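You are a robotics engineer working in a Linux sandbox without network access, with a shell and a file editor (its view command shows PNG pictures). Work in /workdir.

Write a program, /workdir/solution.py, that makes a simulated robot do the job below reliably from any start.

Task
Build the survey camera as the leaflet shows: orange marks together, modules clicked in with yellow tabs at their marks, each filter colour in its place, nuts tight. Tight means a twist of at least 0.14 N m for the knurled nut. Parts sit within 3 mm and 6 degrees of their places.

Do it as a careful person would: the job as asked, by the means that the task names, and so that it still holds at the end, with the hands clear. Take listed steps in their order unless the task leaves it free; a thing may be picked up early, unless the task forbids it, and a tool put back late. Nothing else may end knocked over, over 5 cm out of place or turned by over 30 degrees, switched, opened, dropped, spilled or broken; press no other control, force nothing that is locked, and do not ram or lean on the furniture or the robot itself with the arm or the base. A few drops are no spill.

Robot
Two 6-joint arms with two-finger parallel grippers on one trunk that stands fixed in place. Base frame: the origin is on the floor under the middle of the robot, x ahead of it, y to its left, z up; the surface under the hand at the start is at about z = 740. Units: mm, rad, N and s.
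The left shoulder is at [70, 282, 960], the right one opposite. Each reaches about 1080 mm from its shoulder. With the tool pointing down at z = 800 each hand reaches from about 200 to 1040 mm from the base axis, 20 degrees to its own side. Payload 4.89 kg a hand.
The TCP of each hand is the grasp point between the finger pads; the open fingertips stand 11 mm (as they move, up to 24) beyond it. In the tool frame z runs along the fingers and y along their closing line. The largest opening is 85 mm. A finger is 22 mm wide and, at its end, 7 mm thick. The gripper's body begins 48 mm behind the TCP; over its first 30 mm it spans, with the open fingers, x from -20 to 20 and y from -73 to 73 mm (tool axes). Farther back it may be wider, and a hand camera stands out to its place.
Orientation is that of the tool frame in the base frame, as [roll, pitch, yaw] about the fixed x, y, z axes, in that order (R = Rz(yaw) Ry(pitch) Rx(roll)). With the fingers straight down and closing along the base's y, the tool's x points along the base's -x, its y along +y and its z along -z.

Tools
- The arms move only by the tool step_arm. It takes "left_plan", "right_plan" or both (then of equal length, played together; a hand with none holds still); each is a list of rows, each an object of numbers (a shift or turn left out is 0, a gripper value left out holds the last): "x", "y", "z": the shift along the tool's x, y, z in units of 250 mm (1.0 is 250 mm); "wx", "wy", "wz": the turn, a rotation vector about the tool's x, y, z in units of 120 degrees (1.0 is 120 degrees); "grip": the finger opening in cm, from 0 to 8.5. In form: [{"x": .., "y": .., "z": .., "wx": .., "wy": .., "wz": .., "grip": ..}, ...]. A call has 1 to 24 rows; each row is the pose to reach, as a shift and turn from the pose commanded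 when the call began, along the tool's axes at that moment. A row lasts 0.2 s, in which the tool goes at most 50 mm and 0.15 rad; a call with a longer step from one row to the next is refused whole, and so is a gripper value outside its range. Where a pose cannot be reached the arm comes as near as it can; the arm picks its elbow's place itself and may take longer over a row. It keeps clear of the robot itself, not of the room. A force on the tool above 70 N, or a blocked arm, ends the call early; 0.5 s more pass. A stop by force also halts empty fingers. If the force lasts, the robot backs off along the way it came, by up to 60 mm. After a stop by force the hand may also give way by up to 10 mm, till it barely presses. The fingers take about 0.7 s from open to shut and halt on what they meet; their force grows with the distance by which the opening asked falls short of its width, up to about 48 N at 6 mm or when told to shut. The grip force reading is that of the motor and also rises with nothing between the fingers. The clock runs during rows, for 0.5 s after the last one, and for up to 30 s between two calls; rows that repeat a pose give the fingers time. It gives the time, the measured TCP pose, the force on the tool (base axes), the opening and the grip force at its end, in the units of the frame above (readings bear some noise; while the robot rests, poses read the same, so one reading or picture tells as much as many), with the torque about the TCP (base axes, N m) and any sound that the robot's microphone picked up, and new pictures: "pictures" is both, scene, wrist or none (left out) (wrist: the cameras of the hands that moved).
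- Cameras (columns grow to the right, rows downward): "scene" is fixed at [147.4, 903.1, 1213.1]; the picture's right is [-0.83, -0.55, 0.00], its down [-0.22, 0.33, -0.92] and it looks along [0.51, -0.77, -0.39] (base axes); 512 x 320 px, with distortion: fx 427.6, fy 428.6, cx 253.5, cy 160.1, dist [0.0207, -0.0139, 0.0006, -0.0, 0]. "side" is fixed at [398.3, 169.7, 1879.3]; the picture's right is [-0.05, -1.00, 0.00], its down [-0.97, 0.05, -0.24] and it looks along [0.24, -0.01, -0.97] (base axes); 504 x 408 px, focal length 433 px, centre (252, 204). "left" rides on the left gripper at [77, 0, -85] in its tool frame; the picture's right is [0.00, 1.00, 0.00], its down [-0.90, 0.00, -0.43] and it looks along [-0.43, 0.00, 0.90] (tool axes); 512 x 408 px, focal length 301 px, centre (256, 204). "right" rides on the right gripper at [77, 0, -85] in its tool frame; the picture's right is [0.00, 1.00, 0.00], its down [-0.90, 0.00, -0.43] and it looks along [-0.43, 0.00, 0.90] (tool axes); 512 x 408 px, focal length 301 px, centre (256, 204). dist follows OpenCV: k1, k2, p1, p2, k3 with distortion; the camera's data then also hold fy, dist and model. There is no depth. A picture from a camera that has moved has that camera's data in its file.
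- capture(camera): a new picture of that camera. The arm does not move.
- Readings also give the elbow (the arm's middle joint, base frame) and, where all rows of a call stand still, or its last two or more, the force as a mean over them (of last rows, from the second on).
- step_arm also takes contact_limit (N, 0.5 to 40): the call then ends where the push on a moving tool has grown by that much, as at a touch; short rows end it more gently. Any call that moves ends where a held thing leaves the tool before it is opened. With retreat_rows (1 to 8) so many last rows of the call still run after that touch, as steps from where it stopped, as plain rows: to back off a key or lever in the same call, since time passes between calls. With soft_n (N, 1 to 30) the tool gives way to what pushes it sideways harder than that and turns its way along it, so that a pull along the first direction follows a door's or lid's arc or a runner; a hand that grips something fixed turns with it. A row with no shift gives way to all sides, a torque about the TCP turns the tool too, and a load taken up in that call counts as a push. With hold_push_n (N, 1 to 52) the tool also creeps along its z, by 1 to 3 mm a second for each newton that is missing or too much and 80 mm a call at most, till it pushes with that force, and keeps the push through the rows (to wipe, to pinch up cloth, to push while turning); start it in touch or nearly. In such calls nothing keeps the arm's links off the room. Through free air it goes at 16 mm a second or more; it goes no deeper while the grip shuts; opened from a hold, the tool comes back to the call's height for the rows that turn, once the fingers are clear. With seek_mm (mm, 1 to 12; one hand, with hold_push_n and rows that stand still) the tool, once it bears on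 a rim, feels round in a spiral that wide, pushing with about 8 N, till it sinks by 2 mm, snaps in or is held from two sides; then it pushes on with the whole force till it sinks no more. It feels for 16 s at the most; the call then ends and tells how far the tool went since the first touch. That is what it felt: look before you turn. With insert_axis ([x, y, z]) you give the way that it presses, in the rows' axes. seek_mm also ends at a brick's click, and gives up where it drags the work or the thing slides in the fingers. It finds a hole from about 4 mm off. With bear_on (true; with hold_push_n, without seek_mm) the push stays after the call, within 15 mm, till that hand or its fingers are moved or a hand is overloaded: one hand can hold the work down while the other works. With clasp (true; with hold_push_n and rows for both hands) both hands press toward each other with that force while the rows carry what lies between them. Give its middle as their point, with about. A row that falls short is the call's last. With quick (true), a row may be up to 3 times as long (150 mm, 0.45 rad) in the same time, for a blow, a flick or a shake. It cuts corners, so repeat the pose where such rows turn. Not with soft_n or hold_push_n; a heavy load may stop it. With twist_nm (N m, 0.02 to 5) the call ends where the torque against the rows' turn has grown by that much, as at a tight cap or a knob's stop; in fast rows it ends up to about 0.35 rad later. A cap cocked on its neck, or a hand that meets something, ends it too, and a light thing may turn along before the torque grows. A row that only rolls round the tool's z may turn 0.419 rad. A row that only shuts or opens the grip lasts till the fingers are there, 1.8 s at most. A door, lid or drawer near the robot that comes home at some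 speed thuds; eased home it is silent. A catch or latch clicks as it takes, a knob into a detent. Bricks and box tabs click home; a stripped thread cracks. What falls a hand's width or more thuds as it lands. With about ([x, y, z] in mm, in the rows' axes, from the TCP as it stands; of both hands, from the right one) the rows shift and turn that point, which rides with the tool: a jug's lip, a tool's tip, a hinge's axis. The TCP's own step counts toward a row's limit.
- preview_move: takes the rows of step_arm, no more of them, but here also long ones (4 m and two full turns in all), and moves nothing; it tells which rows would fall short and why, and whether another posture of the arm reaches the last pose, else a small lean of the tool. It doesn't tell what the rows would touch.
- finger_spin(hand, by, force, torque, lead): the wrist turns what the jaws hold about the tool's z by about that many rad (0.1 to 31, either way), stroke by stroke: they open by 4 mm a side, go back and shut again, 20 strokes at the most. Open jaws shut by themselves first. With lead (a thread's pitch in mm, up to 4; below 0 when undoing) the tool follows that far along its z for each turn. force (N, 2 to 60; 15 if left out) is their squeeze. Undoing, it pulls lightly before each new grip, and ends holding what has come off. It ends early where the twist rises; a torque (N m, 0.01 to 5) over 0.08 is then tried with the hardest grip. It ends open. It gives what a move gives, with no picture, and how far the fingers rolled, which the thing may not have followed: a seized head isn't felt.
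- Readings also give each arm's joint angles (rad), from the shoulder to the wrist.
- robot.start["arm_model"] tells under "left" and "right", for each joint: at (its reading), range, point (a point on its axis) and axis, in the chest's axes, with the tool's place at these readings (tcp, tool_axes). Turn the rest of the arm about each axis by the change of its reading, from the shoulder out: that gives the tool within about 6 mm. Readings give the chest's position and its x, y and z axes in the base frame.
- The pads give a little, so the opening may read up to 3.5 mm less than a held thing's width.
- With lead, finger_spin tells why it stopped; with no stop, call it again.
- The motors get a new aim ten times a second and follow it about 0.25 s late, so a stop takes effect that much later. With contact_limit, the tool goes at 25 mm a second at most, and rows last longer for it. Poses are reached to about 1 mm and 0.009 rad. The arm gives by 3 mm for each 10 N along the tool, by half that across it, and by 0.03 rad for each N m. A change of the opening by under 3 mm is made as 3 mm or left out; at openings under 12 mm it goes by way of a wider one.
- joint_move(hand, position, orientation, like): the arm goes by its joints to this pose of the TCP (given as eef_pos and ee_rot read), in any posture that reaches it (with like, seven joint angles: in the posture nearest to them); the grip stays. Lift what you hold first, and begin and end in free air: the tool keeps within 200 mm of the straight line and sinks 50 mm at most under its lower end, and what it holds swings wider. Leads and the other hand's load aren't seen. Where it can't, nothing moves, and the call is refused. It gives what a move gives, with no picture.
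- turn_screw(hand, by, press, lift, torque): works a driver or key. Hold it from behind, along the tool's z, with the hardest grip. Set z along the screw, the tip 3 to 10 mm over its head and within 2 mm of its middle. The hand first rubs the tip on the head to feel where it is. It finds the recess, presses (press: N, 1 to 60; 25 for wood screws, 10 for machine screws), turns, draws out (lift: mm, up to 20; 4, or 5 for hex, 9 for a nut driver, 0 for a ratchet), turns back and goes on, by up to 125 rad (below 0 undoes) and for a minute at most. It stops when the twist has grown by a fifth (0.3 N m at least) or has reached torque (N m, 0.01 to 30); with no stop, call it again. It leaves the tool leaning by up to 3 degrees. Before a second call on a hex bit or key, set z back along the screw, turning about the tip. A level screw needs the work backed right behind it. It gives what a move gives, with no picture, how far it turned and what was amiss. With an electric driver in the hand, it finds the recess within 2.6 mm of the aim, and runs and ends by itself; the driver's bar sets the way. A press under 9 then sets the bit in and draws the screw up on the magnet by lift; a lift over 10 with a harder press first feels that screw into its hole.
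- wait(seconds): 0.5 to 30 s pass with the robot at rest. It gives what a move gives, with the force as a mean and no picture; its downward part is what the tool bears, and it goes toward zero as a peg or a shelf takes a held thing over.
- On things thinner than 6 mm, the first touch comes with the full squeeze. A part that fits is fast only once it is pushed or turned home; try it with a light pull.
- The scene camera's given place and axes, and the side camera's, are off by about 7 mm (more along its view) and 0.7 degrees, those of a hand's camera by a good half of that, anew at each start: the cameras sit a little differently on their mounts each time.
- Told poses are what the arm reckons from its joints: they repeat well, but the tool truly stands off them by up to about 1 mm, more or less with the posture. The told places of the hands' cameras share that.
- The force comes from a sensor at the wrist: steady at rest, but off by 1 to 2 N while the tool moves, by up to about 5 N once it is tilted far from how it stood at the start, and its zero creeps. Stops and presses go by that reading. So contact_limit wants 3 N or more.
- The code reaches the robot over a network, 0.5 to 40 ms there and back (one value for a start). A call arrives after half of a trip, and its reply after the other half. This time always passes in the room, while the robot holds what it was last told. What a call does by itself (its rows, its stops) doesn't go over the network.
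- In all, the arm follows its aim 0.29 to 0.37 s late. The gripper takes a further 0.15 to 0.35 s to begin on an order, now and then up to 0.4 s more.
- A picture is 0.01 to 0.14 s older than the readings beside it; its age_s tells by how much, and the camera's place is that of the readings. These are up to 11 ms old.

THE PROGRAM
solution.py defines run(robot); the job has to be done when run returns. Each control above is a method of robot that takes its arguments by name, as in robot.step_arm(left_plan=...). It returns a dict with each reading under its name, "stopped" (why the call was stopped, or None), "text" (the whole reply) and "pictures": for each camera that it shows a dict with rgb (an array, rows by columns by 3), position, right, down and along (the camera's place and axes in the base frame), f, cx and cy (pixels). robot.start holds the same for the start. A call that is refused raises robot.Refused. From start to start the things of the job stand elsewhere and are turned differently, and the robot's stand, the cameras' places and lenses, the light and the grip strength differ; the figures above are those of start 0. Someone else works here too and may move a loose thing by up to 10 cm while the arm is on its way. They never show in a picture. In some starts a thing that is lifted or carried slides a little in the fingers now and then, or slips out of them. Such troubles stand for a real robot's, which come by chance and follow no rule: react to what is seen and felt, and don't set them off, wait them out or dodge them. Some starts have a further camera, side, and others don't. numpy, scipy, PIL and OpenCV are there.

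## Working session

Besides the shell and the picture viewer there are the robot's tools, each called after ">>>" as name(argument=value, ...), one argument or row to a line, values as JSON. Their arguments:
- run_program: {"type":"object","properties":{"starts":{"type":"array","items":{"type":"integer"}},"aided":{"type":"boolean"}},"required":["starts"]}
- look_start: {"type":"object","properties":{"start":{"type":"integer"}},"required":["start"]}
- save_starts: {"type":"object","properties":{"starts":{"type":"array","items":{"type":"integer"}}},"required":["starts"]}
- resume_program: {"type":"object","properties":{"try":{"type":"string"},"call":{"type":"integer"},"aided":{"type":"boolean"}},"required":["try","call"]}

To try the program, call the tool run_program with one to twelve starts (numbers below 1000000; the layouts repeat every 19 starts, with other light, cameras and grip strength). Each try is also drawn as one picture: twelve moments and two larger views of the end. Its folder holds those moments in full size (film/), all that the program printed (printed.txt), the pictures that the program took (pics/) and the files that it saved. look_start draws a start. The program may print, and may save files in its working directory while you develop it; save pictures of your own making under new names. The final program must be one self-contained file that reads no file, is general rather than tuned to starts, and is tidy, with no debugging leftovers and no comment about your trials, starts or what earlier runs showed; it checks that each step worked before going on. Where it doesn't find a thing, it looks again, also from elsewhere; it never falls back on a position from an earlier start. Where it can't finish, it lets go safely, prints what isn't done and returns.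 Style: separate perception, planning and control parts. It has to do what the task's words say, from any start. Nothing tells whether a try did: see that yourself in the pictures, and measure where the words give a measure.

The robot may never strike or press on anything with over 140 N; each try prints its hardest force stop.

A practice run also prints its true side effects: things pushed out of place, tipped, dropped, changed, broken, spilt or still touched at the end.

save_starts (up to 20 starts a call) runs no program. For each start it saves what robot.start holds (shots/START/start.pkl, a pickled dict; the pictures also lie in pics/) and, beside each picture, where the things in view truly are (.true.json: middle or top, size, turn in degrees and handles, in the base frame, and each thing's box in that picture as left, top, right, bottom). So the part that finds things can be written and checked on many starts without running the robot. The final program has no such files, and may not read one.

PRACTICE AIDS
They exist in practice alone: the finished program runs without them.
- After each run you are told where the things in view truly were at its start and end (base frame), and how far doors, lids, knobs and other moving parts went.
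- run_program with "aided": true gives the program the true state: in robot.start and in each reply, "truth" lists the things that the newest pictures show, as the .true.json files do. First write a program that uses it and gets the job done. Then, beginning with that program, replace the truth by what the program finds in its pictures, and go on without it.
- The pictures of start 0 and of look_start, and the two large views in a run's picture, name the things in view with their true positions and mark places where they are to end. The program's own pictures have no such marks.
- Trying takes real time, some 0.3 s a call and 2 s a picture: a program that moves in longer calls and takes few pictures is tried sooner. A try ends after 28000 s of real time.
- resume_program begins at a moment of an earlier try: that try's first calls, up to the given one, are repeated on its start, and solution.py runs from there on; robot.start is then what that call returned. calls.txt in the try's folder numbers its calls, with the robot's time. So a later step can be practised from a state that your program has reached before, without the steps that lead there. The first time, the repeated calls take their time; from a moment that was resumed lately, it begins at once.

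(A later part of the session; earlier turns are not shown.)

```bash
cd /workdir; cat src/c_scene.py src/c_lstray.py
```

```text
# ======================================================================================
# Perception: what is known of the bench and of everything on it
# ======================================================================================

STATION = 680.0    # the kit lies within this distance of the chassis


def agreed(sightings):
    """One part for each place that several sightings give, the surest first."""
    groups = []
    for part in sorted(sightings, key=lambda part: -part.score):
        group = next((g for g in groups if g[0].name == part.name and apart(g[0].pose, part.pose) < 15), None)
        groups.append([part]) if group is None else group.append(part)
    parts = []
    for group in sorted(groups, key=lambda g: -sum(part.score ** 4 for part in g)):
        marked = max(group, key=lambda part: part.mark * part.score)
        pose = flat_pose(*group[0].pose[:3, 3], yaw_of(marked.pose))
        if all(apart(pose, other.pose) > 15 for other in parts):
            parts.append(replace(marked, pose=pose, score=sum(part.score ** 4 for part in group)))
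    return parts


class Scene:
    """The assembly, the loose parts, the trays and the free bench."""

    def __init__(self):
        self.bench_z = BENCH_Z
        self.done = []
        self.assembly = None
        self.loose = []
        self.misses = []    # the places where handling a part has failed
        self.lost_at = None
        self.grid = Grid((350, -900), (1200, 900), 2.0)
        self.bench = self.tray = self.ground = np.zeros(self.grid.shape, bool)
        self.bench_room = self.tray_room = np.zeros(self.grid.shape, np.float32)
        self.rims = self.fixtures = np.empty((0, 4))

    @property
    def steps_left(self):
        return [step for step in LEAFLET if step not in self.done]

    def wanted(self):
        """How many parts of each kind and colour are needed besides the known ones."""
        return (collections.Counter((step.kind, step.colour) for step in self.steps_left)
                - collections.Counter((part.kind, part.colour) for part in self.loose))

    def missing(self):
        """The parts that are needed but not known, the large ones first."""
        return [Part(kind, np.eye(4), mark=0.0, colour=colour, stray=True)
                for kind, colour in sorted(self.wanted().elements(), key=lambda item: -item[0].radius)]

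    def misses_at(self, place):
        return sum(np.linalg.norm(miss - place) < 12 for miss in self.misses)

    def doubtful(self):
        """The parts that have failed so often that they may not lie as they seem to."""
        return [part for part in self.loose if not part.stray and self.misses_at(part.place) >= 2]

    def long_parts(self):
        return [part for part in [self.assembly] + self.loose if part and part.kind.mark]

    def obstacles(self, without=()):
        """Everything that stands on the bench, as discs (x, y, radius, top)."""
        return np.vstack([self.fixtures] + [part.discs() for part in [self.assembly] + self.loose if part not in without])

    def _search(self, views, kind):
        known = [part for part in self.long_parts() if part.kind.name == kind.name]
        sightings = [fit_long_part(view, kind, part.pose) for view in views for part in known]
        if not any(sightings):
            sightings = [find_long_part(view, kind, view.eye[:2] + (150, 0), np.array([220, 300]), self.bench_z)
                         for view in views]
        return agreed(filter(None, sightings))[:1]

    def read_long_parts(self, views):
        """Finds chassis, board and cover in views from high up. A chassis that doesn't show is
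        taken to be covered."""
        self.assembly = next(iter(self._search(views, assembly_kind(self.done))), self.assembly)
        parts = [part for step in self.steps_left if step.kind.mark for part in self._search(views, step.kind)]
        self.loose = [part for part in parts if not (self.assembly and part.overlaps(self.assembly))]

    def read_all(self, views):
        """Builds the scene anew from views from high up. Small parts that may have fallen over
        are left to be hunted for: doubtful ones and, once a part has been lost, those in new places."""
        def trusted(part):
            return part.kind.mark or self.lost_at is None or any(
                old.name == part.name and apart(old.pose, part.pose) < 10 for old in before)

        for part in self.doubtful():
            self.lose(part, part.place)
            self.misses = [miss for miss in self.misses if np.linalg.norm(miss - part.place) >= 12]
        before = [part for part in self.loose if not part.stray]
        self.read_long_parts(views)
        small = agreed(part for view in views for part in find_small_parts(
            view, view.eye[:2] + (150, 0), np.array([300, 450]), self.bench_z, self.long_parts()))
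        self._map_ground(views, self.loose + small)
        parts, self.loose = self.loose + small, []
        for part in parts:
            if self.belongs(part) and self.wanted()[part.kind, part.colour] and trusted(part):
                self.loose.append(part)

    def surface(self):
        """Points on all known parts and on the trays' rims, and their paints."""
        chassis = self.assembly.pose
        parts = [Part(step.kind, step.seat(chassis), colour=step.colour) for step in self.done]
        parts += [Part(CHASSIS, chassis)] + self.loose
        post = np.vstack([ring(np.eye(4), 4.0, -z, 10) for z in np.arange(0, TRAY_RIM, 1.5)] + [ring(np.eye(4), 2.0, 0, 6)])
        rims = (self.rims[:, None, [0, 1, 3]] + post).reshape(-1, 3)
        return (np.vstack([rims] + [apply(part.pose, part.skin.points) for part in parts]),
                np.concatenate([np.full(len(rims), list(PAINTS).index('tray rim'))] + [part.skin.paints for part in parts]))

    def evidence(self, views):
        """What the views show besides everything that is known."""
        pixels, known = np.moveaxis(np.indices(views[0].hidden.shape)[::-1], 0, -1), self.surface()
        return [Evidence(view, known, ~self.ground[self.grid.cell(view.ground(pixels, self.bench_z))]) for view in views]

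    def relief(self):
        """Gives a function that tells how high the ground and all that is known reach at given places."""
        heights, (points, _) = self.bench_z + TRAY_FLOOR * (self.tray_room > 3), self.surface()
        np.maximum.at(heights, self.grid.cell(points), points[:, 2])
        heights = ndimage.grey_erosion(ndimage.grey_closing(heights, 2), 3)
        return lambda places: heights[self.grid.cell(places)]

    def stray_places(self, views, sought):
        """Where views from high up hint at a missing part. Places near where a part was lost
        come earlier, and those that were tried in vain come later."""
        def near(place, reach):
            return np.exp(-np.sum((places - place) ** 2, axis=2) / reach ** 2)

        places = self.grid.points(0.0)[..., :2]
        region = ndimage.binary_dilation(self.ground, iterations=5) & (near(self.assembly.place, STATION) > 1 / np.e)
        bias = (0 if self.lost_at is None else 0.3 * near(self.lost_at, 80)) - sum(0.06 * near(miss, 25) for miss in self.misses)
        return stray_places(self.evidence(views), sought, self.grid, region, self.bench_z, bias)

    def add_stray(self, part, near, high):
        """Takes in a part that was hunted down. One that stands as it should is no stray."""
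        upright = lean_of(part.pose) < 0.12 and part.score > 0.6
        if not (upright and not part.kind.mark and any(self.refind(view, part, 30) for view in near)):
            self.loose.append(part)
            self._map_ground(high, self.loose)

    def belongs(self, part):
        """Whether a part stands free on this station's bench or trays."""
        if any(part.overlaps(other) for other in [self.assembly] + self.loose if other.stray or other is self.assembly):
            return False
        cell = self.grid.cell(part.place)
        on_tray = part.pose[2, 3] > self.bench_z + TRAY_FLOOR / 2
        return apart(part.pose, self.assembly.pose) < STATION and (self.tray_room if on_tray else self.bench_room)[cell] > 0

    def update(self, view, centre, span):
        """Takes in what a near view shows of the small parts round the centre, and tells them."""
        seen = []
        for part in find_small_parts(view, centre, span, self.bench_z, self.long_parts()):
            if self.belongs(part):
                old = [other for other in self.loose if not other.kind.mark and apart(other.pose, part.pose) < 12]
                self.loose = [other for other in self.loose if other not in old] + [part]
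                seen.append(part)
        self.loose = [part for part in self.loose if part.kind.mark or part.stray or part in seen or not is_gone(view, part)]
        return seen

    def refind(self, view, part, span):
        """A part as a near view shows it, where it was or near by; None if it doesn't show."""
        if part.kind.mark:
            seen = refind_long_part(view, part, self.bench_z)
        else:
            others = [other for other in self.loose if other is not part]
            seen = [new for new in self.update(view, part.place, span)
                    if new.name == part.name and all(apart(new.pose, other.pose) > 10 for other in others)]
            seen = min(seen, key=lambda new: apart(new.pose, part.pose), default=None)
        return seen and self.swap(part, seen)

    def swap(self, old, new):
        """Puts a new sighting of a part in the place of the old one."""
        if old is self.assembly:
            self.assembly = new
        else:
            self.loose = [part for part in self.loose if part not in (old, new)] + [new]
        return new

    def forget(self, part):
        self.loose = [other for other in self.loose if other is not part]

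    def lose(self, part, place):
        self.forget(part)
        self.lost_at = place

    def ground_z(self, place):
        return self.bench_z + (TRAY_FLOOR if self.tray_room[self.grid.cell(place)] > 0 else 0.0)

    def _footprint(self, part, margin):
        mask = np.zeros(self.grid.shape, np.uint8)
        outline = np.column_stack(self.grid.cell(hull_of(part.kind, part.pose, margin=margin))[::-1])
        return cv2.fillConvexPoly(mask, cv2.convexHull(outline.astype(np.int32)), 1) > 0

    def _map_ground(self, views, parts):
        """Maps bench, trays and leaflet. Ground that is hidden now stays as it was seen before."""
        bench, tray = np.zeros((2,) + self.grid.shape, bool)
        for view in views:
            (low, low_seen), (high, high_seen) = (self.grid.pixels(view, self.bench_z + z) for z in (0, TRAY_RIM))
            bench |= low_seen & (view.sample(low, view.bench) > 0.5)
            tray |= low_seen & high_seen & (view.sample(low, view.tray) * view.sample(high, view.tray) > 0.5)
        bench, tray = bench | (self.bench & ~tray), tray | (self.tray & ~bench)
        for part in [self.assembly] + parts:
            if part.stray:
                bench |= self._footprint(part, 5.0) & ~tray
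            elif part.pose[2, 3] < self.bench_z + TRAY_FLOOR / 2:
                bench |= self._footprint(part, 5.0)
                tray &= ~self._footprint(part, 3.0)
        self.bench, self.tray = bench, tray
        own, any_tray, self.rims = self._map_trays(views, tray)
        level = ndimage.binary_closing(bench | any_tray, iterations=6)
        self.ground = ndimage.binary_fill_holes(ndimage.binary_closing(level, iterations=12)) & (own | ~any_tray)
        self.bench_room, self.tray_room = (ndimage.distance_transform_edt(mask) * self.grid.step
                                           for mask in (level & ~any_tray, own))
        self.fixtures = np.vstack([self.rims, self._backdrop(level)])

    def _map_trays(self, views, tray):
        """The masks of this station's trays and of all trays, and the rims as discs."""
        own, every = np.zeros((2,) + self.grid.shape, np.uint8)
        rims = [np.empty((0, 4))]
        labels, count = ndimage.label(ndimage.binary_closing(ndimage.binary_opening(tray), iterations=3))
        for label in np.flatnonzero(np.bincount(labels.ravel())[1:] * self.grid.step ** 2 > 8000) + 1:
            box = centre, size, degrees = cv2.minAreaRect(np.argwhere(labels == label).astype(np.float32))
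            corners = np.round(cv2.boxPoints(box)[:, ::-1]).astype(np.int32)
            cv2.fillConvexPoly(every, corners, 1)
            pose = flat_pose(*self.grid.place(centre), self.bench_z, np.radians(degrees))
            if abs(pose[1, 3] - self.assembly.pose[1, 3]) < STATION - 200:
                cv2.fillConvexPoly(own, corners, 1)
                rims += [self._wall(views, pose @ flat_pose(0, 0, 0, k * np.pi / 2), *np.roll(size, k) * self.grid.step)
                         for k in range(4)]
        return own > 0, every > 0, np.vstack(rims)

    @staticmethod
    def _wall(views, tray_pose, across, length):
        pose = tray_pose @ flat_pose(across / 2, 0)
        fit = fit_pose(views, wall_edges(length), pose, (5, 0, 0, 0, 0, 0.02), (7, 4, 2))
        along = np.arange(1 - length / 2, length / 2, 3.0)
        tops = apply(fit.pose if fit.score > 0.4 else pose, [(-4.0, y, TRAY_RIM) for y in along])
        return np.c_[tops[:, :2], np.full(len(tops), 4.3), tops[:, 2]]

    def _backdrop(self, ground):
        """What hides the bench behind the chassis (the leaflet), taken to lean back steeply."""
        depth = ndimage.distance_transform_edt(~ground) * self.grid.step
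        cells = np.argwhere((depth > 4) & (depth < 100) & (np.indices(depth.shape) % 6 == 0).all(axis=0))
        places = self.grid.place(cells)
        offset = places - self.assembly.place
        rows = np.c_[places, np.full(len(cells), 7.0), self.bench_z + 5 + 1.9 * depth[tuple(cells.T)]]
        return rows[(offset[:, 0] > 50) & (np.abs(offset[:, 1]) < 400)]


def is_gone(view, part):
    """Whether the view shows bare ground where a small part stood."""
    points = ring(part.pose, 4.0, part.kind.face, 12)
    return bool(view.shows(view.project(points)).all()) and sum(ground_round(view, points)) > 0.9 and (
        part.kind is not CUP or sum(ground_round(view, ring(part.pose, 4.0, part.kind.height, 12))) > 0.9)


# ======================================================================================
# Perception: finding a stray part, however it lies, by paint that nothing else explains
# ======================================================================================

def paint_likeness(tones):
    """For each paint, how likely it is to show as each pixel does. Gloss makes a paint paler."""
    def bell(hue, brightness, hue_spread, spread):
        spreads = np.float32([hue_spread, hue_spread, spread])
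        return np.exp(-np.sum(((tones - np.float32([*hue, brightness])) / spreads) ** 2, axis=-1) / 2) / spreads.prod()

    likeness = []
    for hue, brightness, spread, mirroring in PAINTS.values():
        depth = np.linalg.norm(hue)
        own = np.mean([bell(np.multiply(hue, 1 - pale), brightness + depth * pale, 0.05 + 0.06 * depth, spread)
                       for pale in np.linspace(-0.4, 0.4, 5)], axis=0)
        mirrored = np.mean([bell(np.add(hue, np.multiply(ground, share)), brightness - 0.1, 0.16 + 0.1 * depth, 0.55)
                            for ground in (BENCH_HUE, TRAY_HUE) for share in (0.15, 0.8)], axis=0)
        likeness.append((1 - mirroring) * own + mirroring * mirrored)
    return np.array(likeness)


def render(view, points, paints):
    """For each pixel, the distance and the paint of the nearest of these points; paint -1 is none."""
    nothing = 1e5 * 16 - 1
    keys = np.full(view.hidden.shape, nothing, np.float32)
    pixels = view.project(points)
    seen = view.shows(pixels)
    columns, rows = np.round(pixels[seen]).astype(int).T
    distances = np.linalg.norm(points[seen] - view.eye, axis=1)
    np.minimum.at(keys, (rows, columns), (16 * np.round(distances) + paints[seen]).astype(np.float32))
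    keys = cv2.erode(keys, np.ones((3, 3), np.uint8))
    return keys // 16, np.where(keys < nothing, keys % 16, -1)


class Evidence:
    """What a view shows besides the ground and the known surface. gains tells, for each paint and
    pixel, how much better that paint explains the pixel than they do, from -1 to 1. beyond
    marks the pixels that show floor or leaflet in the place of the bench."""

    def __init__(self, view, known, beyond):
        self.view = view
        self.distance, paints = render(view, *known)
        likeness = paint_likeness(view.tones)
        expected = np.where((paints < 0) & ~beyond, 0.5, 2.0)    # for what shows in none of the paints
        backgrounds = {'bench': 0.6, 'tray': 0.4, 'dark': 0.5 * beyond, 'shaded white': 0.5 * beyond}
        for number, name in enumerate(PAINTS):
            share = np.float32((paints == number) + (paints < 0) * backgrounds.get(name, 0.0))
            expected += likeness[number] * cv2.GaussianBlur(share, (0, 0), 1.5)
        self.gains = (likeness - expected) / (likeness + expected)

    def at(self, points, paints):
        """The gains of these paints at these points, and whether each point is in plain view."""
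        pixels = self.view.project(points)
        columns, rows = (np.clip(pixels[..., k] + 0.5, 0, size - 1).astype(int)
                         for k, size in enumerate(self.distance.shape[::-1]))
        unhidden = np.linalg.norm(points - self.view.eye, axis=-1) < self.distance[rows, columns] + 3
        return self.gains[paints, rows, columns], self.view.shows(pixels) & unhidden


def stray_places(evidence, sought, grid, region, bench_z, bias):
    """Where in the region the middle of the sought part may be, the likeliest point first."""
    paint = np.bincount(sought.skin.paints, np.maximum(sought.skin.normals[:, 2], 0)).argmax()
    heights = bench_z + np.arange(6, 60, 7)
    maps = np.zeros((len(heights),) + grid.shape, np.float32)
    for z, image in zip(heights, maps):
        points = grid.points(z)[region]
        gains, seen = map(np.array, zip(*(item.at(points, paint) for item in evidence)))
        image[region] = np.sum(np.maximum(gains, -0.2) * seen, axis=0) / (np.sum(seen, axis=0) + 0.7)
        image[:] = cv2.GaussianBlur(image, (0, 0), 0.35 * sought.kind.radius / grid.step)
    peaks = peaks_of(np.float32(maps.max(axis=0) + bias) * region, sought.kind.radius / grid.step, 0.05)
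    return [np.r_[grid.place(cell), heights[maps[:, cell[0], cell[1]].argmax()]] for cell in peaks]


def support(evidence, part, poses, count):
    """For each of these poses of a part, the gain over its visible skin, and the size of that skin."""
    skin, turns, origins = part.skin, poses[:, :3, :3], poses[:, :3, 3]
    points = skin.points[:count] @ turns.transpose(0, 2, 1) + origins[:, None]
    gain, size = np.zeros((2, len(poses)))
    for item in evidence:
        sight = np.einsum('nc,ncd->nd', item.view.eye - origins, turns)
        sight /= np.linalg.norm(sight, axis=1, keepdims=True)
        gains, seen = item.at(points, skin.paints[:count])
        seen &= skin.exposed[np.argmax(sight @ SIGHT_LINES.T, axis=1), :count]
        weights = np.maximum(sight @ skin.normals[:count].T, 0) * seen
        gain += np.mean(weights * gains, axis=1)
        size += np.mean(weights, axis=1)
    return 4 * gain / len(evidence), 4 * size / len(evidence)


def unrest(relief, part, poses):
    """How far each pose is from lying on the relief: sunk into it, or in the air."""
    points = part.skin.points[:300] @ poses[:, :3, :3].transpose(0, 2, 1) + poses[:, None, :3, 3]
    heights = points[..., 2] - relief(points)
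    return 0.5 * np.mean(np.clip(-heights - 0.5, 0, 5), axis=1) + 0.01 * np.maximum(heights.min(axis=1) - 2, 0)


def scattered(poses, middle, shifts, rotvecs):
    """The poses, each shifted, and turned about the part's middle."""
    poses = np.array(np.broadcast_to(poses, (len(shifts), 4, 4)))
    middles = poses[:, :3, :3] @ middle + poses[:, :3, 3] + shifts
    poses[:, :3, :3] = Rotation.from_rotvec(rotvecs).as_matrix() @ poses[:, :3, :3]
    poses[:, :3, 3] = middles - poses[:, :3, :3] @ middle
    return poses


def search_poses(evidence, relief, sought, point):
    """The poses near the point in which the sought part explains the views best. Many guesses
    climb uphill in ever smaller steps, and the worse ones drop out."""
    def merit_of(poses):
        count = int(np.clip(200000 // len(poses), 200, sought.skin.exposed.shape[1]))
        return support(evidence, sought, poses, count)[0] - unrest(relief, sought, poses) + 0.01 * poses[:, 2, 2]

    random, guesses, brood = np.random.default_rng(0), 3000, 24
    kind, middle, span = sought.kind, UP * sought.kind.face, 12 + 0.5 * sought.kind.radius
    poses = scattered(make_pose(point - middle), middle, random.uniform(-1, 1, (guesses, 3)) * (span, span, 25),
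                      np.outer(random.uniform(0, 2 * np.pi, guesses), UP))
    poses = scattered(poses, middle, np.zeros((guesses, 3)),
                      random.normal(0, 0.25 if kind.mark else 1.4, (guesses, 3)) * (1, 1, 0))
    poses = poses[np.argsort(-merit_of(poses))[:36]]
    for step in np.geomspace(0.4 * span, 0.5, 40):
        steps = random.normal(0, step, (len(poses) * brood, 6)) * random.random((len(poses) * brood, 6))
        steps[::brood] = 0
        poses = scattered(np.repeat(poses, brood, axis=0), middle, steps[:, :3], steps[:, 3:] * 3 / kind.radius)
        merit = merit_of(poses)
        best = merit.reshape(-1, brood).argmax(axis=1) + np.arange(0, len(poses), brood)
        poses = poses[best[np.argsort(-merit[best])][:max(len(best) - 1, 5)]]
    return poses


def find_stray(evidence, relief, sought, point):
    """The sought part near the point, or None. Where it lies fairly level, its edges settle the pose."""
    def mean_gain(pose):
        gain, size = support(evidence, sought, pose[None], sought.skin.exposed.shape[1])
        return float(gain[0] / (size[0] + 0.05) - unrest(relief, sought, pose[None])[0])

    kind, views = sought.kind, [item.view for item in evidence]
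    poses = search_poses(evidence, relief, sought, point)
    level = flat_pose(*apply(poses[0], UP * kind.face), yaw_of(poses[0])) @ make_pose(-UP * kind.face)
    fits = [fit_pose(views, kind.edges, pose @ flat_pose(0, 0, 0, yaw), FREE, (8, 6, 4, 3, 2))
            for pose in (level, *poses) if lean_of(pose) < 0.9 for yaw in (0, np.pi)]
    fit = max(fits, key=lambda fit: fit.score)
    if fit.score > 0.6 and mean_gain(fit.pose) > max(0.05, mean_gain(poses[0]) - 0.15):
        return replace(sought, pose=fit.pose, score=fit.score)
    if mean_gain(poses[0]) > 0.15:
        return replace(sought, pose=poses[0], score=0.0)
    return None
```

```bash
cd /workdir; cat src/d_plan.py
```

```text
# ======================================================================================
# Planning: what the arms reach, and the ways there
# ======================================================================================

LEFT, RIGHT = 1, -1
SHOULDER = np.array([60.0, 420.0, 960.0])    # of the left arm, on its upright axis
WRIST_OFFSET = 133.0                         # from the plane of the arm's links, toward the other arm
STRETCH_LIMIT = 811.0                        # from shoulder to wrist; the arm is straight at 817
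UPRIGHT_REACH = 895.0                        # from the shoulder's axis, with the fingers straight down
WRIST_RANGE = np.radians(160)
HOVER = 62.0                                 # parts are looked at and carried from this much higher


def blend(a, b, share):
    return make_pose(a[:3, 3] + share * (b[:3, 3] - a[:3, 3]), a[:3, :3] @ turn(share * rotvec_between(a, b)))


def straight(a, b, step=45.0):
    """The poses from a (left out) to b."""
    count = max(np.linalg.norm(b[:3, 3] - a[:3, 3]) / step, np.linalg.norm(rotvec_between(a, b)) / 0.125)
    count = int(np.ceil(count - 1e-6))
    return [blend(a, b, (k + 1) / count) for k in range(count)]


def wrist_of(side, tool):
    """Where the tool's axis meets the wrist, from the shoulder."""
    return apply(tool, (0, 0, -242.0)) - SHOULDER * (1, side, 1)


def azimuth(side, tool):
    """The direction of the arm's links; at this heading the wrist is in the middle of its range."""
    x, y, _ = wrist_of(side, tool)
    return np.arctan2(y, x) + side * np.arcsin(WRIST_OFFSET / max(np.hypot(x, y), 200))


def stretch(side, tool):
    """How far the arm has to span from shoulder to wrist for this tool pose."""
    across = np.r_[direction(azimuth(side, tool) + np.pi / 2), 0]
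    wrist, last_link = wrist_of(side, tool), np.cross(tool[:3, 2], across)
    return float(np.linalg.norm(wrist - (wrist @ across) * across - 100 * last_link / np.linalg.norm(last_link)))


def wrist_turn(side, tool):
    return wrap(heading_of(tool) - azimuth(side, tool))


def overreach(side, places):
    """How far these places lie beyond an upright tool's reach."""
    return np.maximum(np.linalg.norm(places - SHOULDER[:2] * (1, side), axis=-1) - UPRIGHT_REACH, 0)


@functools.lru_cache(maxsize=None)
def tool_points(gap):
    """Points that fill the fingers and mark out the camera and the wrist, in the tool's frame."""
    sections = np.array(finger_sections(gap))
    sections = np.vstack([sections, (sections[1:] + sections[:-1]) / 2])
    fingers = [(x, side * y, z) for half, inner, outer, z in sections for side in (-1, 1)
               for x in np.linspace(-half, half, 7) for y in np.linspace(inner, outer, 4)]
    camera = apply(CAMERA_ON_TOOL, list(itertools.product((-30, 0, 30), (-25, 0, 25), (0, -35))))
    return np.vstack([fingers, camera] + [ring(np.eye(4), 55, z, 12) for z in (-110, -190, -270)])


def clearance(points, obstacles, enough=25.0):
    """How far the points stay from the discs, beside or above them."""
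    low, high = points.min(axis=0) - enough - 16, points.max(axis=0) + enough + 16
    near = obstacles[np.all((obstacles[:, :2] > low[:2]) & (obstacles[:, :2] < high[:2]), axis=1)
                     & (obstacles[:, 3] > low[2] + 16)]
    points = points[points[:, 2] < near[:, 3].max(initial=0) + enough]
    beside = cdist(points[:, :2], near[:, :2]) - near[:, 2]
    return float(np.maximum(beside, points[:, 2:] - near[:, 3]).min(initial=enough))


def sweep(side, a, b, step):
    """The poses from a (left out) to b, turning the way that the wrist allows."""
    start, end = (azimuth(side, tool) + wrist_turn(side, tool) for tool in (a, b))
    a_plain, b_plain = (make_pose(tool[:3, 3], turn(-UP * heading) @ tool[:3, :3])
                        for tool, heading in ((a, start), (b, end)))
    spin = abs(end - start) + np.linalg.norm(rotvec_between(a_plain, b_plain))
    count = int(np.ceil(max(1, np.linalg.norm(b[:3, 3] - a[:3, 3]) / step, spin / 0.12)))
    poses = []
    for share in np.arange(1, count + 1) / count:
        plain = blend(a_plain, b_plain, share)
        poses.append(make_pose(plain[:3, 3], turn(UP * (start + share * (end - start))) @ plain[:3, :3]))
    return poses


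def drawn_back(scene, side, tool, points):
    """The tool's pose, taken toward the arm till it is in reach and the points on it clear the leaflet."""
    for _ in range(30):
        if stretch(side, tool) < STRETCH_LIMIT and clearance(apply(tool, points), scene.fixtures) > 8:
            break
        tool = shifted(tool, np.r_[-4 * direction(azimuth(side, tool)), 0])
    return tool


def route(scene, side, start, end, points, step):
    """The way over everything on the bench, for a tool with these points riding on it."""
    def over(tool):
        return raised(tool, max(0.0, level - apply(tool, points)[:, 2].min()))

    level = max([scene.bench_z + HOVER - 2] + [part.discs()[:, 3].max() + 10 for part in scene.loose if part.stray])
    across = [drawn_back(scene, side, over(tool), points) for tool in sweep(side, over(start), over(end), 0.9 * step)[:-1]]
    corners = [start, over(start), *across, over(end), end]
    return [pose for a, b in zip(corners, corners[1:]) for pose in straight(a, b, step)] + [end]


def hovering(tool):
    """Where the tool comes from to reach a pose: from as nearly above as the fingers' faces allow."""
    way = UP - tool[2, 1] * tool[:3, 1]
    return shifted(tool, HOVER * way / np.linalg.norm(way))


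def viewpoint(side, point, distance, heading=0.0, tilt=0.0, aside=0.0):
    """A tool pose from which the camera sees the point, aside mm off the picture's middle.
    The tool leans as far as it takes to reach."""
    x, y, _ = point - SHOULDER * (1, side, 1)
    axis = np.array([y, -x, 0]) / np.hypot(x, y)
    for lean in np.radians(np.arange(0, 41, 4)):
        tool = make_pose(rotation=turn(axis * lean)) @ tool_pose((0, 0, 0), heading, tilt)
        tool = shifted(tool, point - apply(tool @ CAMERA_ON_TOOL, (aside, 0, distance)))
        if stretch(side, tool) < STRETCH_LIMIT - 15:
            break
    return tool


# ======================================================================================
# Planning: how to take a part, and where to put it
# ======================================================================================

YAWS = np.radians(np.arange(0, 360, 15))
TILTS = np.radians([0] + [sign * tilt for tilt in range(6, 43, 6) for sign in (1, -1)])
ANY_TILTS = np.radians([sign * tilt for tilt in (*range(10, 91, 10), *range(120, 161, 10)) for sign in (1, -1)])
DRAG_EFFORT = 20.0
SPIN_START = np.radians(75)    # of the wrist, which leaves room for the strokes that run a nut down


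@dataclass(frozen=True)
class Stance:
    """A part's pose with the fingers round it, how wide they may open there, and what that costs."""
    pose: np.ndarray
    gap: float
    cost: float


@dataclass(frozen=True)
class Move:
    """One hand takes a part and leaves it elsewhere. hold is the tool's pose in the part's frame;
    step is the step of the leaflet that this does, if any."""
    side: int
    part: Part
    grip: Grip
    hold: np.ndarray
    pick: Stance
    place: Stance
    cost: float
    step: Step = None


def hold_of(grip, heading, tilt):
    point = (grip.x, grip.y, grip.tips + (0 if grip.beyond else 11 * abs(np.sin(tilt))))
    return tool_pose(point, heading, tilt) @ make_pose((grip.aside, 0, grip.beyond - tip_reach(grip.width)))


def pinches(part):
    """Ways to pinch a small fallen part from above, however it lies, as (grip, hold)."""
    points, middle = apply(part.pose, part.skin.points[:800]), apply(part.pose, UP * part.kind.height / 2)
    for heading, tilt, aside, depth in itertools.product(YAWS, (0, -0.3, 0.3), (0, -6, 6), (4, 0, -3)):
        tips = tool_pose(middle, heading, tilt) @ make_pose((aside, 0, depth))
        x, y, z = apply(inverse(tips), points).T
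        across = y[(np.abs(x) < 11) & (z < 0)]
        grip = Grip(0, 0, 0, round(np.ptp(across)), None, 120 + 4 * abs(aside) - 10 * depth, True, beyond=1.0)
        yield grip, inverse(part.pose) @ tips @ make_pose((0, across.min() + grip.width / 2, -tip_reach(grip.width)))


def holds_for(part, step):
    """The ways to hold a part, as (grip, hold)."""
    holds = list(pinches(part)) if part.stray and not part.kind.mark else []
    for grip in part.kind.grips:
        if (step and grip.makeshift) or (grip.beyond and not part.stray):
            continue
        tilts = ANY_TILTS if grip.beyond else TILTS if part.stray else TILTS[:{NUT: 1, MODULE: 5}.get(step and step.kind, 9)]
        headings = [0.0] if part.kind.round else YAWS if grip.heading is None else grip.heading + np.array([0, np.pi])
        holds += [(grip, hold_of(grip, heading, tilt)) for tilt in tilts for heading in headings]
    return holds


def turned_round(pose):
    return [pose @ flat_pose(0, 0, 0, yaw) for yaw in YAWS]


def slant_limit(tool):
    """How far the tool may slant; less where that lowers the camera."""
    return np.radians(45 if tool[2, 0] >= 0 else 34)


def landing(kind, grip, hold):
    """The pose, from its upright one, in which a part is let go: leaning as far as the tool can't,
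    with neither the part nor the fingers in the ground."""
    if not grip.beyond:
        return np.eye(4)
    axis = np.cross(UP, hold[:3, 2])
    pose = make_pose(rotation=turn(axis / (np.linalg.norm(axis) + 1e-9) * max(slant_of(hold) - slant_limit(hold), 0)))
    points = np.vstack([hull_of(kind, pose), apply(pose @ hold, tool_points(grip.width))])
    return raised(pose, -points[:, 2].min())


def best_stance(side, poses, grip, hold, obstacles, wrist=0.0):
    """The best of these poses of a part for the hand to hold it in, or None."""
    best = None
    for pose in poses:
        tool = pose @ hold
        if slant_of(tool) > slant_limit(tool) + 0.01:
            continue
        span, twist = stretch(side, hovering(tool)), wrist_turn(side, tool)
        if span > STRETCH_LIMIT or abs(twist) > WRIST_RANGE:
            continue
        for room, strain in ((13.0, 0.0), (7.0, 12.0)):
            gap = max(grip.width + room, 15.0)
            cost = strain + 100 * slant_of(tool) + 5 * abs(twist - wrist) + 0.5 * max(span - 790, 0)
            if best is None or cost < best.cost:
                free = clearance(apply(tool, tool_points(gap)), obstacles)
                cost += 8 * max(6 - free, 0)
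                if free > 1.0 and (best is None or cost < best.cost):
                    best = Stance(pose, gap, cost)
    return best


def picks_for(scene, part, step, wrist):
    """The ways to take a part, as (the least that the move can cost, side, grip, hold, stance), in that order."""
    floor = [(*part.place, 150, scene.ground_z(part.place))] if part.stray else np.empty((0, 4))
    obstacles, picks = np.vstack([scene.obstacles(without=[part]), floor]), []
    for (grip, hold), side in itertools.product(holds_for(part, step), (LEFT, RIGHT)):
        sources = turned_round(part.pose) if part.kind.round and grip.tips else [part.pose]
        pick = best_stance(side, sources, grip, hold, obstacles, wrist)
        if pick:
            lean = max(slant_of(hold) - slant_limit(hold), 0)
            picks.append((grip.drawback + pick.cost + 100 * slant_of(hold) + 150 * lean, side, grip, hold, pick))
    return sorted(picks, key=lambda item: item[0])


def plan_move(scene, part, places, step=None):
    """The best way to take a part to one of the places, each a list of poses; the first ones are
    preferred. Where taking it has failed before, chance has a say, so that the next try differs."""
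    obstacles = scene.obstacles(without=[part])
    chance, doubt = np.random.default_rng(len(scene.misses)), min(scene.misses_at(part.place), 3)
    wrist = SPIN_START if step and step.kind is NUT else 0.0
    best = None
    for least, side, grip, hold, pick in picks_for(scene, part, step, doubt * chance.uniform(-0.7, 0.7)):
        let_go = landing(part.kind, grip, hold)
        least += 20 * doubt * chance.random()
        for rank, poses in enumerate(places):
            if best and best.cost <= least + 8 * rank:
                break
            place = best_stance(side, [pose @ let_go for pose in poses], grip, hold, obstacles, wrist)
            cost = place and least + 8 * rank + place.cost - 100 * slant_of(let_go @ hold)
            if place and (best is None or cost < best.cost):
                best = Move(side, part, grip, hold, pick, place, cost, step)
    return best


def amended(scene, move, part):
    """The move, for its part as seen anew; None if that asks for a new plan."""
    yaw = yaw_of(move.pick.pose if part.kind.round else part.pose)
    pose = flat_pose(*part.pose[:3, 3], yaw)
    alike = apart(pose, move.pick.pose) < 10 and abs(yaw_between(pose, move.pick.pose)) < 0.35
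    pick = alike and best_stance(move.side, [pose], move.grip, move.hold, scene.obstacles(without=[part]))
    return replace(move, part=part, pick=pick) if pick else None


def next_steps(scene):
    """The steps that may come next: those left of the leaflet's first unfinished kind."""
    return [step for step in scene.steps_left if step.kind is scene.steps_left[0].kind]


def parts_for(scene, step):
    return [part for part in scene.loose if part.kind is step.kind and part.colour == step.colour]


def plan_fitting(scene, busy_side):
    """The best move that does a next step, or None."""
    moves = []
    for step in next_steps(scene):
        seat = step.seat(scene.assembly.pose)
        moves += [plan_move(scene, part, [turned_round(seat) if step.kind.round else [seat]], step)
                  for part in parts_for(scene, step) if not part.stray]
        if any(moves) and not step.colour:
            break

    def cost(move):
        return move.cost + 10 * (move.side != busy_side) + 60 * scene.misses_at(move.part.place)

    return min(filter(None, moves), key=cost, default=None)


def free_places(scene, part, keep_out=(), least=0.0):
    """Some places on open bench or tray, at least so far from the part, each as the poses in which
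    it fits there. Near and roomy places, and those that both arms reach, come first."""
    grid, body = scene.grid, np.array(part.kind.body)
    free = np.uint8(np.maximum(scene.bench_room, scene.tray_room) > 6)
    for x, y, radius, _ in (*scene.obstacles(without=[part]), *keep_out):
        cv2.circle(free, tuple(int(n) for n in grid.cell((x, y))[::-1]), round(radius / grid.step), 0, -1)
    room = ndimage.distance_transform_edt(free) * grid.step
    places = grid.points(0.0)[::7, ::7, :2][room[::7, ::7] > 20]
    distances = np.linalg.norm(places - part.place, axis=1)
    rooms = np.array([np.min(room[grid.cell(places[:, None] + apply(pose, body[:, :3])[:, :2])] - body[:, 2], axis=1)
                      for pose in turned_round(np.eye(4))]).T
    costs = (distances + 8 * np.maximum(30 - rooms.max(axis=1), 0)
             + 4 * (overreach(LEFT, places + (15, 0)) + overreach(RIGHT, places + (15, 0))))
    fitting = rooms > np.clip(rooms.max(axis=1, keepdims=True) - 8, 8, 25)
    usable = fitting.any(axis=1) & (distances >= least) & (np.linalg.norm(places - scene.assembly.place, axis=1) < STATION - 200)
    order = [k for k in np.argsort(costs) if usable[k]][:150]
    return [[flat_pose(*places[k], scene.ground_z(places[k]), yaw) for yaw in YAWS[fitting[k]]]
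            for k in order[::len(order) // 12 + 1]]


def plan_relocation(scene, part, keep_out=(), least=0.0):
    """A move that takes a part to a free place at least so far off, or None."""
    return plan_move(scene, part, free_places(scene, part, keep_out, least))


def resting_places(scene, move):
    """Where the part of a move that failed can be put down: where it came from, or elsewhere."""
    obstacles = scene.obstacles()
    if not move.part.stray and clearance(hull_of(move.part.kind, move.pick.pose, 0.0), obstacles) > 0:
        yield move.pick
    let_go = landing(move.part.kind, move.grip, move.hold)
    for poses in free_places(scene, move.part):
        stance = best_stance(move.side, [pose @ let_go for pose in poses], move.grip, move.hold, obstacles)
        if stance:
            yield stance


def plan_rescue(scene):
    """A move that stands a stray part on a free place, if it is needed next or is in the way."""
    strays = [part for part in scene.loose if part.stray
              and (part.kind is next_steps(scene)[0].kind or part.kind.mark or part.overlaps(scene.assembly))]
    return next(filter(None, (plan_relocation(scene, part, least=30.0) for part in strays)), None)


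def plan_easing(scene):
    """A move that eases the next step: it brings its part nearer, or takes a neighbour away."""
    parts = [part for step in next_steps(scene) for part in parts_for(scene, step)]
    neighbours = [other for part in parts for other in scene.loose
                  if not other.kind.mark and 0 < apart(part.pose, other.pose) < part.kind.radius + 45]
    return next(filter(None, (plan_relocation(scene, part, least=40.0) for part in parts + neighbours)), None)


def awkwardness(scene, pose):
    """How badly the arms reach the seats that are left, with the chassis at this pose."""
    left = scene.steps_left
    seats = apply(pose, [(step.x, step.y, 0) for step in left])[:, :2]
    beyond = np.array([overreach(LEFT, seats), overreach(RIGHT, seats)])
    by_both = beyond.max(axis=0) * [step.kind is not NUT for step in left]
    return float(np.sum(5 * beyond.min(axis=0) + 4 * (by_both > 0) + 0.1 * by_both))


def plan_drag(scene):
    """A move that slides the assembly to where the arms reach it better, or that first clears
    a small part out of its way; None if it is best left where it is."""
    start = scene.assembly.pose
    outline = rectangle(166, 106, 10, 8, 2)[0]
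    outline = np.c_[outline, np.zeros(len(outline))]
    small = [part for part in scene.loose if not part.kind.mark]
    fixed = scene.obstacles(without=small + [scene.assembly])

    def room_of(pose):
        points = apply(pose, outline)
        return min(scene.bench_room[scene.grid.cell(points)].min() + 2, clearance(points, fixed))

    best_cost, best = awkwardness(scene, start), None
    if best_cost < DRAG_EFFORT:
        return None
    targets = [flat_pose(*start[:3, 3] + (dx, dy, 0), yaw_of(start) + np.radians(degrees))
               for dx in range(0, -301, -10) for dy in range(-100, 101, 10) for degrees in (0, -12, 12, -24, 24)]
    efforts = [DRAG_EFFORT + 0.1 * apart(start, pose) + 25 * abs(rotvec_between(start, pose)[2]) + awkwardness(scene, pose)
               for pose in targets]
    least_room = min(room_of(start), 8.0) - 1
    for index in np.argsort(efforts):
        if efforts[index] >= best_cost:
            break
        way = straight(start, targets[index], 12.0)
        if not way or any(room_of(pose) < least_room for pose in way[::-1]):
            continue
        swept = np.vstack([replace(scene.assembly, pose=pose).discs() for pose in way])
        in_the_way = [part for part in small if clearance(part.pose[None, :3, 3], swept, 50.0) < part.kind.radius + 14]
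        cost = efforts[index] + 12 * len(in_the_way) + max(20 - room_of(way[-1]), 0)
        if cost < best_cost:
            move = (plan_relocation(scene, in_the_way[0], swept) if in_the_way
                    else plan_move(scene, scene.assembly, [[targets[index]]]))
            if move:
                best_cost, best = cost, move
    return best
```

```bash
cd /workdir; cat src/f_control.py; cat dev/dbg.py dev/drop.py dev/hs.py dev/crop.py dev/sh.py
```

```text
# ======================================================================================
# Control: one arm with its gripper and camera
# ======================================================================================


class Setback(Exception):
    """Something didn't go as planned; it may be tried again."""


class Lost(Setback):
    """A part has to be searched for."""


class Blocked(Setback):
    """A place is taken."""


class Hand:
    """Moves one tool through poses of the base frame. aim is the pose last commanded; load is the
    part in the fingers, with its pose in the tool's frame."""

    def __init__(self, robot, name):
        self.robot, self.name = robot, name
        self.side = LEFT if name == 'left' else RIGHT
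        self.reply = robot.start
        self.aim = self.pose
        self.mount = np.eye(4)
        self.load = None
        self.heard = ''

    def reading(self, key):
        return self.reply[f'{self.name}_{key}']

    @property
    def pose(self):
        return make_pose(self.reading('eef_pos'), Rotation.from_euler('xyz', self.reading('ee_rot')).as_matrix())

    @property
    def gap(self):
        return float(self.reading('finger_gap'))

    @property
    def twist(self):
        """The torque against a turn about the tool's z."""
        return float(-self.pose[:3, 2] @ self.reading('moment'))

    @property
    def load_z(self):
        return (self.pose @ self.load.pose)[2, 3]

    def _call(self, control, **arguments):
        try:
            return getattr(self.robot, control)(**arguments)
        except self.robot.Refused as refusal:
            self.aim = self.pose
            raise Setback(f'{control} was refused: {refusal}') from refusal

    def look(self):
        return View(self._call('capture', camera=self.name)['pictures'][self.name], self.gap, self.mount)

    def _rows(self, poses, gap):
        rows = []
        for pose in poses:
            shift = apply(inverse(self.aim), pose[:3, 3]) / 250
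            spin = rotvec_between(self.aim, pose) / np.radians(120)
            rows.append(dict(zip(('x', 'y', 'z', 'wx', 'wy', 'wz'), map(float, (*shift, *spin)))))
            if gap is not None:
                rows[-1]['grip'] = float(np.clip(gap, 0, 85)) / 10
        return rows

    def _take_in(self, reply, aim=None):
        self.reply = reply
        self.heard += str(reply.get('heard', ''))
        astray = aim is None or reply['stopped'] or np.linalg.norm(aim[:3, 3] - self.pose[:3, 3]) > 3
        self.aim = self.pose if astray else aim
        return reply['stopped']

    def follow(self, poses, gap=None, **options):
        """Plays one row for each pose. Tells why the arm stopped early, or None."""
        for first in range(0, len(poses), 24):
            batch = poses[first:first + 24]
            reply = self._call('step_arm', **{self.name + '_plan': self._rows(batch, gap)}, **options)
            if self._take_in(reply, None if 'hold_push_n' in options else batch[-1]):
                return reply['stopped']
        return None

    def glide(self, target, step=45.0, **options):
        return self.follow(straight(self.aim, target, step) + [target], **options)

    def swing(self, target):
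        """Goes to a pose near by, turning the way that the wrist allows."""
        return self.follow(sweep(self.side, self.aim, target, 10.0))

    def set_gap(self, gap):
        return self.follow([self.aim], gap)

    def align(self, target, tolerance=0.3):
        """Corrects the aim till the fingertips truly stand as at target."""
        tips = (0, 0, 28.0)
        for _ in range(4):
            miss = apply(target, tips) - apply(self.pose, tips)
            spin = rotvec_between(self.pose, target)
            if np.linalg.norm(miss[:2]) < tolerance and abs(miss[2]) < 0.8 and np.linalg.norm(spin) < 0.008:
                break
            self.follow([shifted(self.aim, 0.7 * miss) @ make_pose(rotation=turn(0.5 * spin))] * 2)

    def sink(self, z, step, limit):
        """Goes straight down till the TCP is at z. Tells whether it touched something first."""
        return bool(self.glide(raised(self.aim, z - self.pose[2, 3]), step, contact_limit=limit))

    def rise(self, height=HOVER):
        return self.glide(raised(self.aim, height), 15.0)

    def press(self, force, **options):
        """Pushes straight down."""
        down = [float(value) for value in -self.aim[2, :3]]
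        leaning = {'insert_axis': down} if down[2] < 0.999 else {}
        return self.follow([self.aim] * 3, hold_push_n=force, **leaning, **options)

    def spin(self, angle):
        """Runs the nut in the fingers along its thread. Tells how far they rolled, and why they stopped."""
        stopped = self._take_in(self._call(
            'finger_spin', hand=self.name, by=angle, force=15, torque=0.07, lead=float(np.sign(angle) * THREAD_PITCH)))
        return abs(float(self.reply.get('fingers rolled', 0.0))), stopped

    def wrench(self, goal, push):
        """Shuts the open fingers and turns on bit by bit, till the twist reads goal or grows no
        more. Tells the greatest twist that was read at rest, with the tips clear of the work."""
        self.follow([self.aim] * 3)
        zero, floor, twists = self.twist, self.pose[2, 3] - 3.0, [0.0]
        self.set_gap(0.0)
        self.press(push)
        while twists[-1] < goal and (len(twists) < 4 or twists[-1] > twists[-4] + 0.015):
            angle = np.clip(1.5 * (goal - twists[-1]), 0.04, 0.1)
            stopped = self.follow([self.aim @ flat_pose(0, 0, 0, angle)] * 4, hold_push_n=push)
            if stopped or self.pose[2, 3] < floor:
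                break
            twists.append(self.twist - zero)
        return max(twists)

# ---- development tracing ----
_tf=open('trace.txt','w');_print=print
def _log(*a,**k): _print(*a,file=_tf,flush=True)
def print(*a): _log('!!',*a);_print(*a)
def _trace(cls,name,before=None,after=None):
    f=getattr(cls,name)
    def g(self,*a,**k):
        h=getattr(self,'hand',self)
        if before: _log(f'#{h.robot.n} t{h.reply["clock"]:.0f}',name,before(self,*a,**k),flush=True)
        r=f(self,*a,**k);h=getattr(self,'hand',self)
        if after: _log(f'#{h.robot.n}  ',name,'->',after(self,r,*a,**k),flush=True)
        return r
    setattr(cls,name,g)
def _mv(s,m): return f"{'L' if m.side>0 else 'R'} {m.part.name} {sp(m.pick.pose)[:4]} -> {m.step.name if m.step else sp(m.place.pose)[:4]} cost {m.cost:.0f} tilt {np.degrees(np.arccos(-m.hold[2,2])):.0f} w{m.grip.width} slants {np.degrees(slant_of(m.pick.pose@m.hold)):.0f} {np.degrees(slant_of(m.place.pose@m.hold)):.0f} gaps {m.pick.gap} {m.place.gap}"
for _n in ('fit','drag','relocate'): _trace(Builder,_n,_mv)
_trace(Builder,'sight',None,lambda s,r,p,**k:f'{r.name} {sp(r.pose)[:4]} d{apart(r.pose,p.pose):.1f} s{r.score:.2f} m{r.mark:.2f}')
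_trace(Builder,'calibrate',None,lambda s,r,side:f'{show(s.hand.mount)} z {r:.2f}')
_trace(Builder,'take_stock',lambda s,*a:a,lambda s,r,*a:[(p.name[:3]+'*'*p.stray,*p.place.round().astype(int).tolist()) for p in s.scene.loose])
_hunt=Builder.hunt
def _hunt2(s,sought,views):
    sc=s.scene;n=s.hand.robot.n;k=len(sc.loose)
    st=dict(bench_z=sc.bench_z,done=[LEAFLET.index(x) for x in sc.done],A=sc.assembly.pose,loose=[(p.kind.name,p.pose,p.colour,p.stray) for p in sc.loose],misses=list(sc.misses),lost_at=sc.lost_at,bench=np.packbits(sc.bench),tray=np.packbits(sc.tray),sought=(sought.kind.name,sought.colour),mounts={h.name:h.mount for h in s.hands.values()},told=[v.told for v in views])
    try: _hunt(s,sought,views)
    finally:
        st['end']=s.hand.robot.n;_pickle.dump(st,open(f'hunt{n}.pkl','wb'))
    f=sc.loose[-1] if len(sc.loose)>k else None
    _log(f'#{n}-{s.hand.robot.n} hunt {sought.name} ->',f and f'{sp(f.pose)} s{f.score:.2f} stray {f.stray}')
Builder.hunt=_hunt2
_trace(Builder,'grip',None,lambda s,r,m:f'gap {s.hand.gap}')
def _st(s,r,*a,**k): return f"{a} {k} z {s.load_z if s.load else 0:.1f} F {s.reading('force')} M {s.reading('moment')} gap {s.gap} {s.reply.get('heard','')} {r}"
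for _n in ('press','spin'): _trace(Hand,_n,None,_st)
_trace(Builder,'insert',lambda s,st,seat:f'seat z {seat[2,3]:.1f}')
_trace(Builder,'confirm',lambda s,st:'',lambda s,r,st:f'{sp(s.scene.assembly.pose)} s{s.scene.assembly.score:.2f}')
_trace(Hand,'wrench',None,_st)

# ---- development: deliberate drops ----
PLANS=[([1,2,3,4,5,6],7),([7,8,9,11,12],13),([13,14,15,16,17],18)]
class Dropper(Builder):
    def __init__(s,robot):
        super().__init__(robot);s.rng=np.random.default_rng(int(abs(robot.start['left_eef_pos'][0]*robot.start['right_eef_pos'][1])*7)+int(robot.start['pictures']['left']['rgb'].sum())%1000)
        todo,s.last=PLANS[s.rng.integers(len(PLANS))];s.todo=list(todo)
    def take(s,move):
        move=super().take(move);k=len(s.scene.done);sc=s.scene;h=s.hand;R=s.rng
        if not move.step or k not in s.todo: return move
        s.todo.remove(k);small=not move.part.kind.mark
        for _ in range(200):
            u=R.random();a,b=move.pick.pose[:2,3],move.place.pose[:2,3]
            if u<.3: what='seat';xy=b+R.normal(0,8,2)
            elif u<.6: what='assembly';xy=apply(sc.assembly.pose,(R.uniform(-90,90),R.uniform(-60,60),0))[:2]
            elif u<.8: what='way';xy=a+R.random()*(b-a)
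            else:
                what='rim';rims=sc.fixtures[sc.fixtures[:,2]==4.3];xy=rims[R.integers(len(rims)),:2]+R.normal(0,5,2)
            tilt=R.choice([0,0,-.7]) if small and what in('way','rim') else 0
            tool=(move.pick if what!='seat' else move.place).pose@move.hold
            tool=make_pose((*xy,sc.bench_z+HOVER+(tool[2,3]-move.pick.pose[2,3] if what!='seat' else tool[2,3]-sc.bench_z-R.uniform(0,25))),tool[:3,:3]@turn((0,tilt,0)))
            G=ndimage.distance_transform_edt(sc.ground)[sc.grid.cell(xy)]*2
            if G>55 and stretch(h.side,tool)<795 and abs(wrist_turn(h.side,tool))<2.7 and np.linalg.norm(xy-b)<330: break
        s.travel(tool);_log(f'#{h.robot.n} DROP {move.part.name} {what} {xy.round()} tilt {tilt}')
        h.set_gap(h.gap+14);h.rise(25);h.set_gap(0);s.check_load()
    def advance(s):
        if len(s.scene.done)>=s.last: raise KeyError('enough')
        super().advance()
def run(robot):
    b=Dropper(_Rec(robot))
    try: b.build()
    except KeyError: pass
    except Exception: print(_tb.format_exc()[-700:])
    b.withdraw();_print('DONE',len(b.scene.done),'of',b.last,b.faults,b.hand.reply['clock'])
print=lambda *a:_log('!!',*a) or ('Error' in str(a[0]) and _print(*a))
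from lib import *
KINDS={k.name:k for k in(CHASSIS,BOARD,COVER,MODULE,CUP,NUT)}
_L={}
def getlog(run):
    if run not in _L: _L.clear();_L[run]=shots(run)
    return _L[run]
def hunts(run): return sorted(int(os.path.basename(f)[4:-4]) for f in glob.glob(folder(run)+'/hunt*.pkl'))
def state(run,n): return pickle.load(open(folder(run)+f'/hunt{n}.pkl','rb'))
def restore(run,n):
    st=state(run,n);S=getlog(run);mk=lambda k:View(S[k][1],S[k][2],st['mounts'][S[k][0]])
    sc=Scene();sc.bench_z=st['bench_z'];sc.done=[LEAFLET[i] for i in st['done']];sc.assembly=Part(assembly_kind(sc.done),st['A'])
    sc.loose=[Part(KINDS[a],b,colour=c,stray=d) for a,b,c,d in st['loose']];sc.misses=st['misses'];sc.lost_at=st['lost_at']
    un=lambda b:np.unpackbits(b)[:np.prod(sc.grid.shape)].reshape(sc.grid.shape)>0
    sc.bench,sc.tray=un(st['bench']),un(st['tray'])
    ks=[max(k for k in S if k<=n and np.allclose(S[k][1]['position'],t[:3,3],atol=.01)) for t in st['told']]
    views=[mk(k) for k in ks];sc._map_ground(views,sc.loose)
    near=[k for k in S if n<k<=st['end']];m=st.get('per',4)
    groups=[near[i:i+m] for i in range(0,len(near),m)]
    sought=Part(KINDS[st['sought'][0]],np.eye(4),mark=0.,colour=st['sought'][1],stray=True)
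    return sc,views,sought,groups,mk
def aim_of(vs):
    A=sum(np.eye(3)-np.outer(v.pose[:3,2],v.pose[:3,2]) for v in vs);b=sum((np.eye(3)-np.outer(v.pose[:3,2],v.pose[:3,2]))@v.eye for v in vs)
    return np.linalg.solve(A,b)
def cut(im,u,h): 
    u=np.round(u).astype(int).clip(0,(511,407));return cv2.copyMakeBorder(im,h,h,h,h,cv2.BORDER_CONSTANT)[u[1]:u[1]+2*h,u[0]:u[0]+2*h]
from lib import *
# crop.py run x y z half cols scale calls... : crops round a point
S=shots(sys.argv[1]);pt=np.array([float(a) for a in sys.argv[2:5]]);h=int(sys.argv[5]);ims=[];ks=[]
for a in sys.argv[8:]:
    lo,_,hi=a.partition('-')
    for k in range(int(lo),int(hi or lo)+1):
        if k not in S: continue
        v=View(S[k][1],S[k][2],np.eye(4));u=v.project(pt).round().astype(int)
        if not(0<u[0]<512 and 0<u[1]<408): continue
        im=cv2.copyMakeBorder(gam(S[k][1],float(os.environ.get('G',.65))),h,h,h,h,cv2.BORDER_CONSTANT)
        ims.append(im[u[1]:u[1]+2*h,u[0]:u[0]+2*h]);ks.append(k)
mont(ims,os.environ.get('O','/workdir/v/a.png'),int(sys.argv[6]),float(sys.argv[7]),ks);print(ks)
from lib import *
# sh.py run cols scale [calls...]  (env CROP=l,t,r,b)
S=shots(sys.argv[1]);ks=[int(k) for k in sys.argv[4:]] or list(S)
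c=[int(x) for x in os.environ.get('CROP','0,0,512,408').split(',')]
mont([gam(S[k][1],float(os.environ.get('G',.7)))[c[1]:c[3],c[0]:c[2]] for k in ks],'/workdir/v/a.png',int(sys.argv[2]),float(sys.argv[3]),ks);print(list(S))
```

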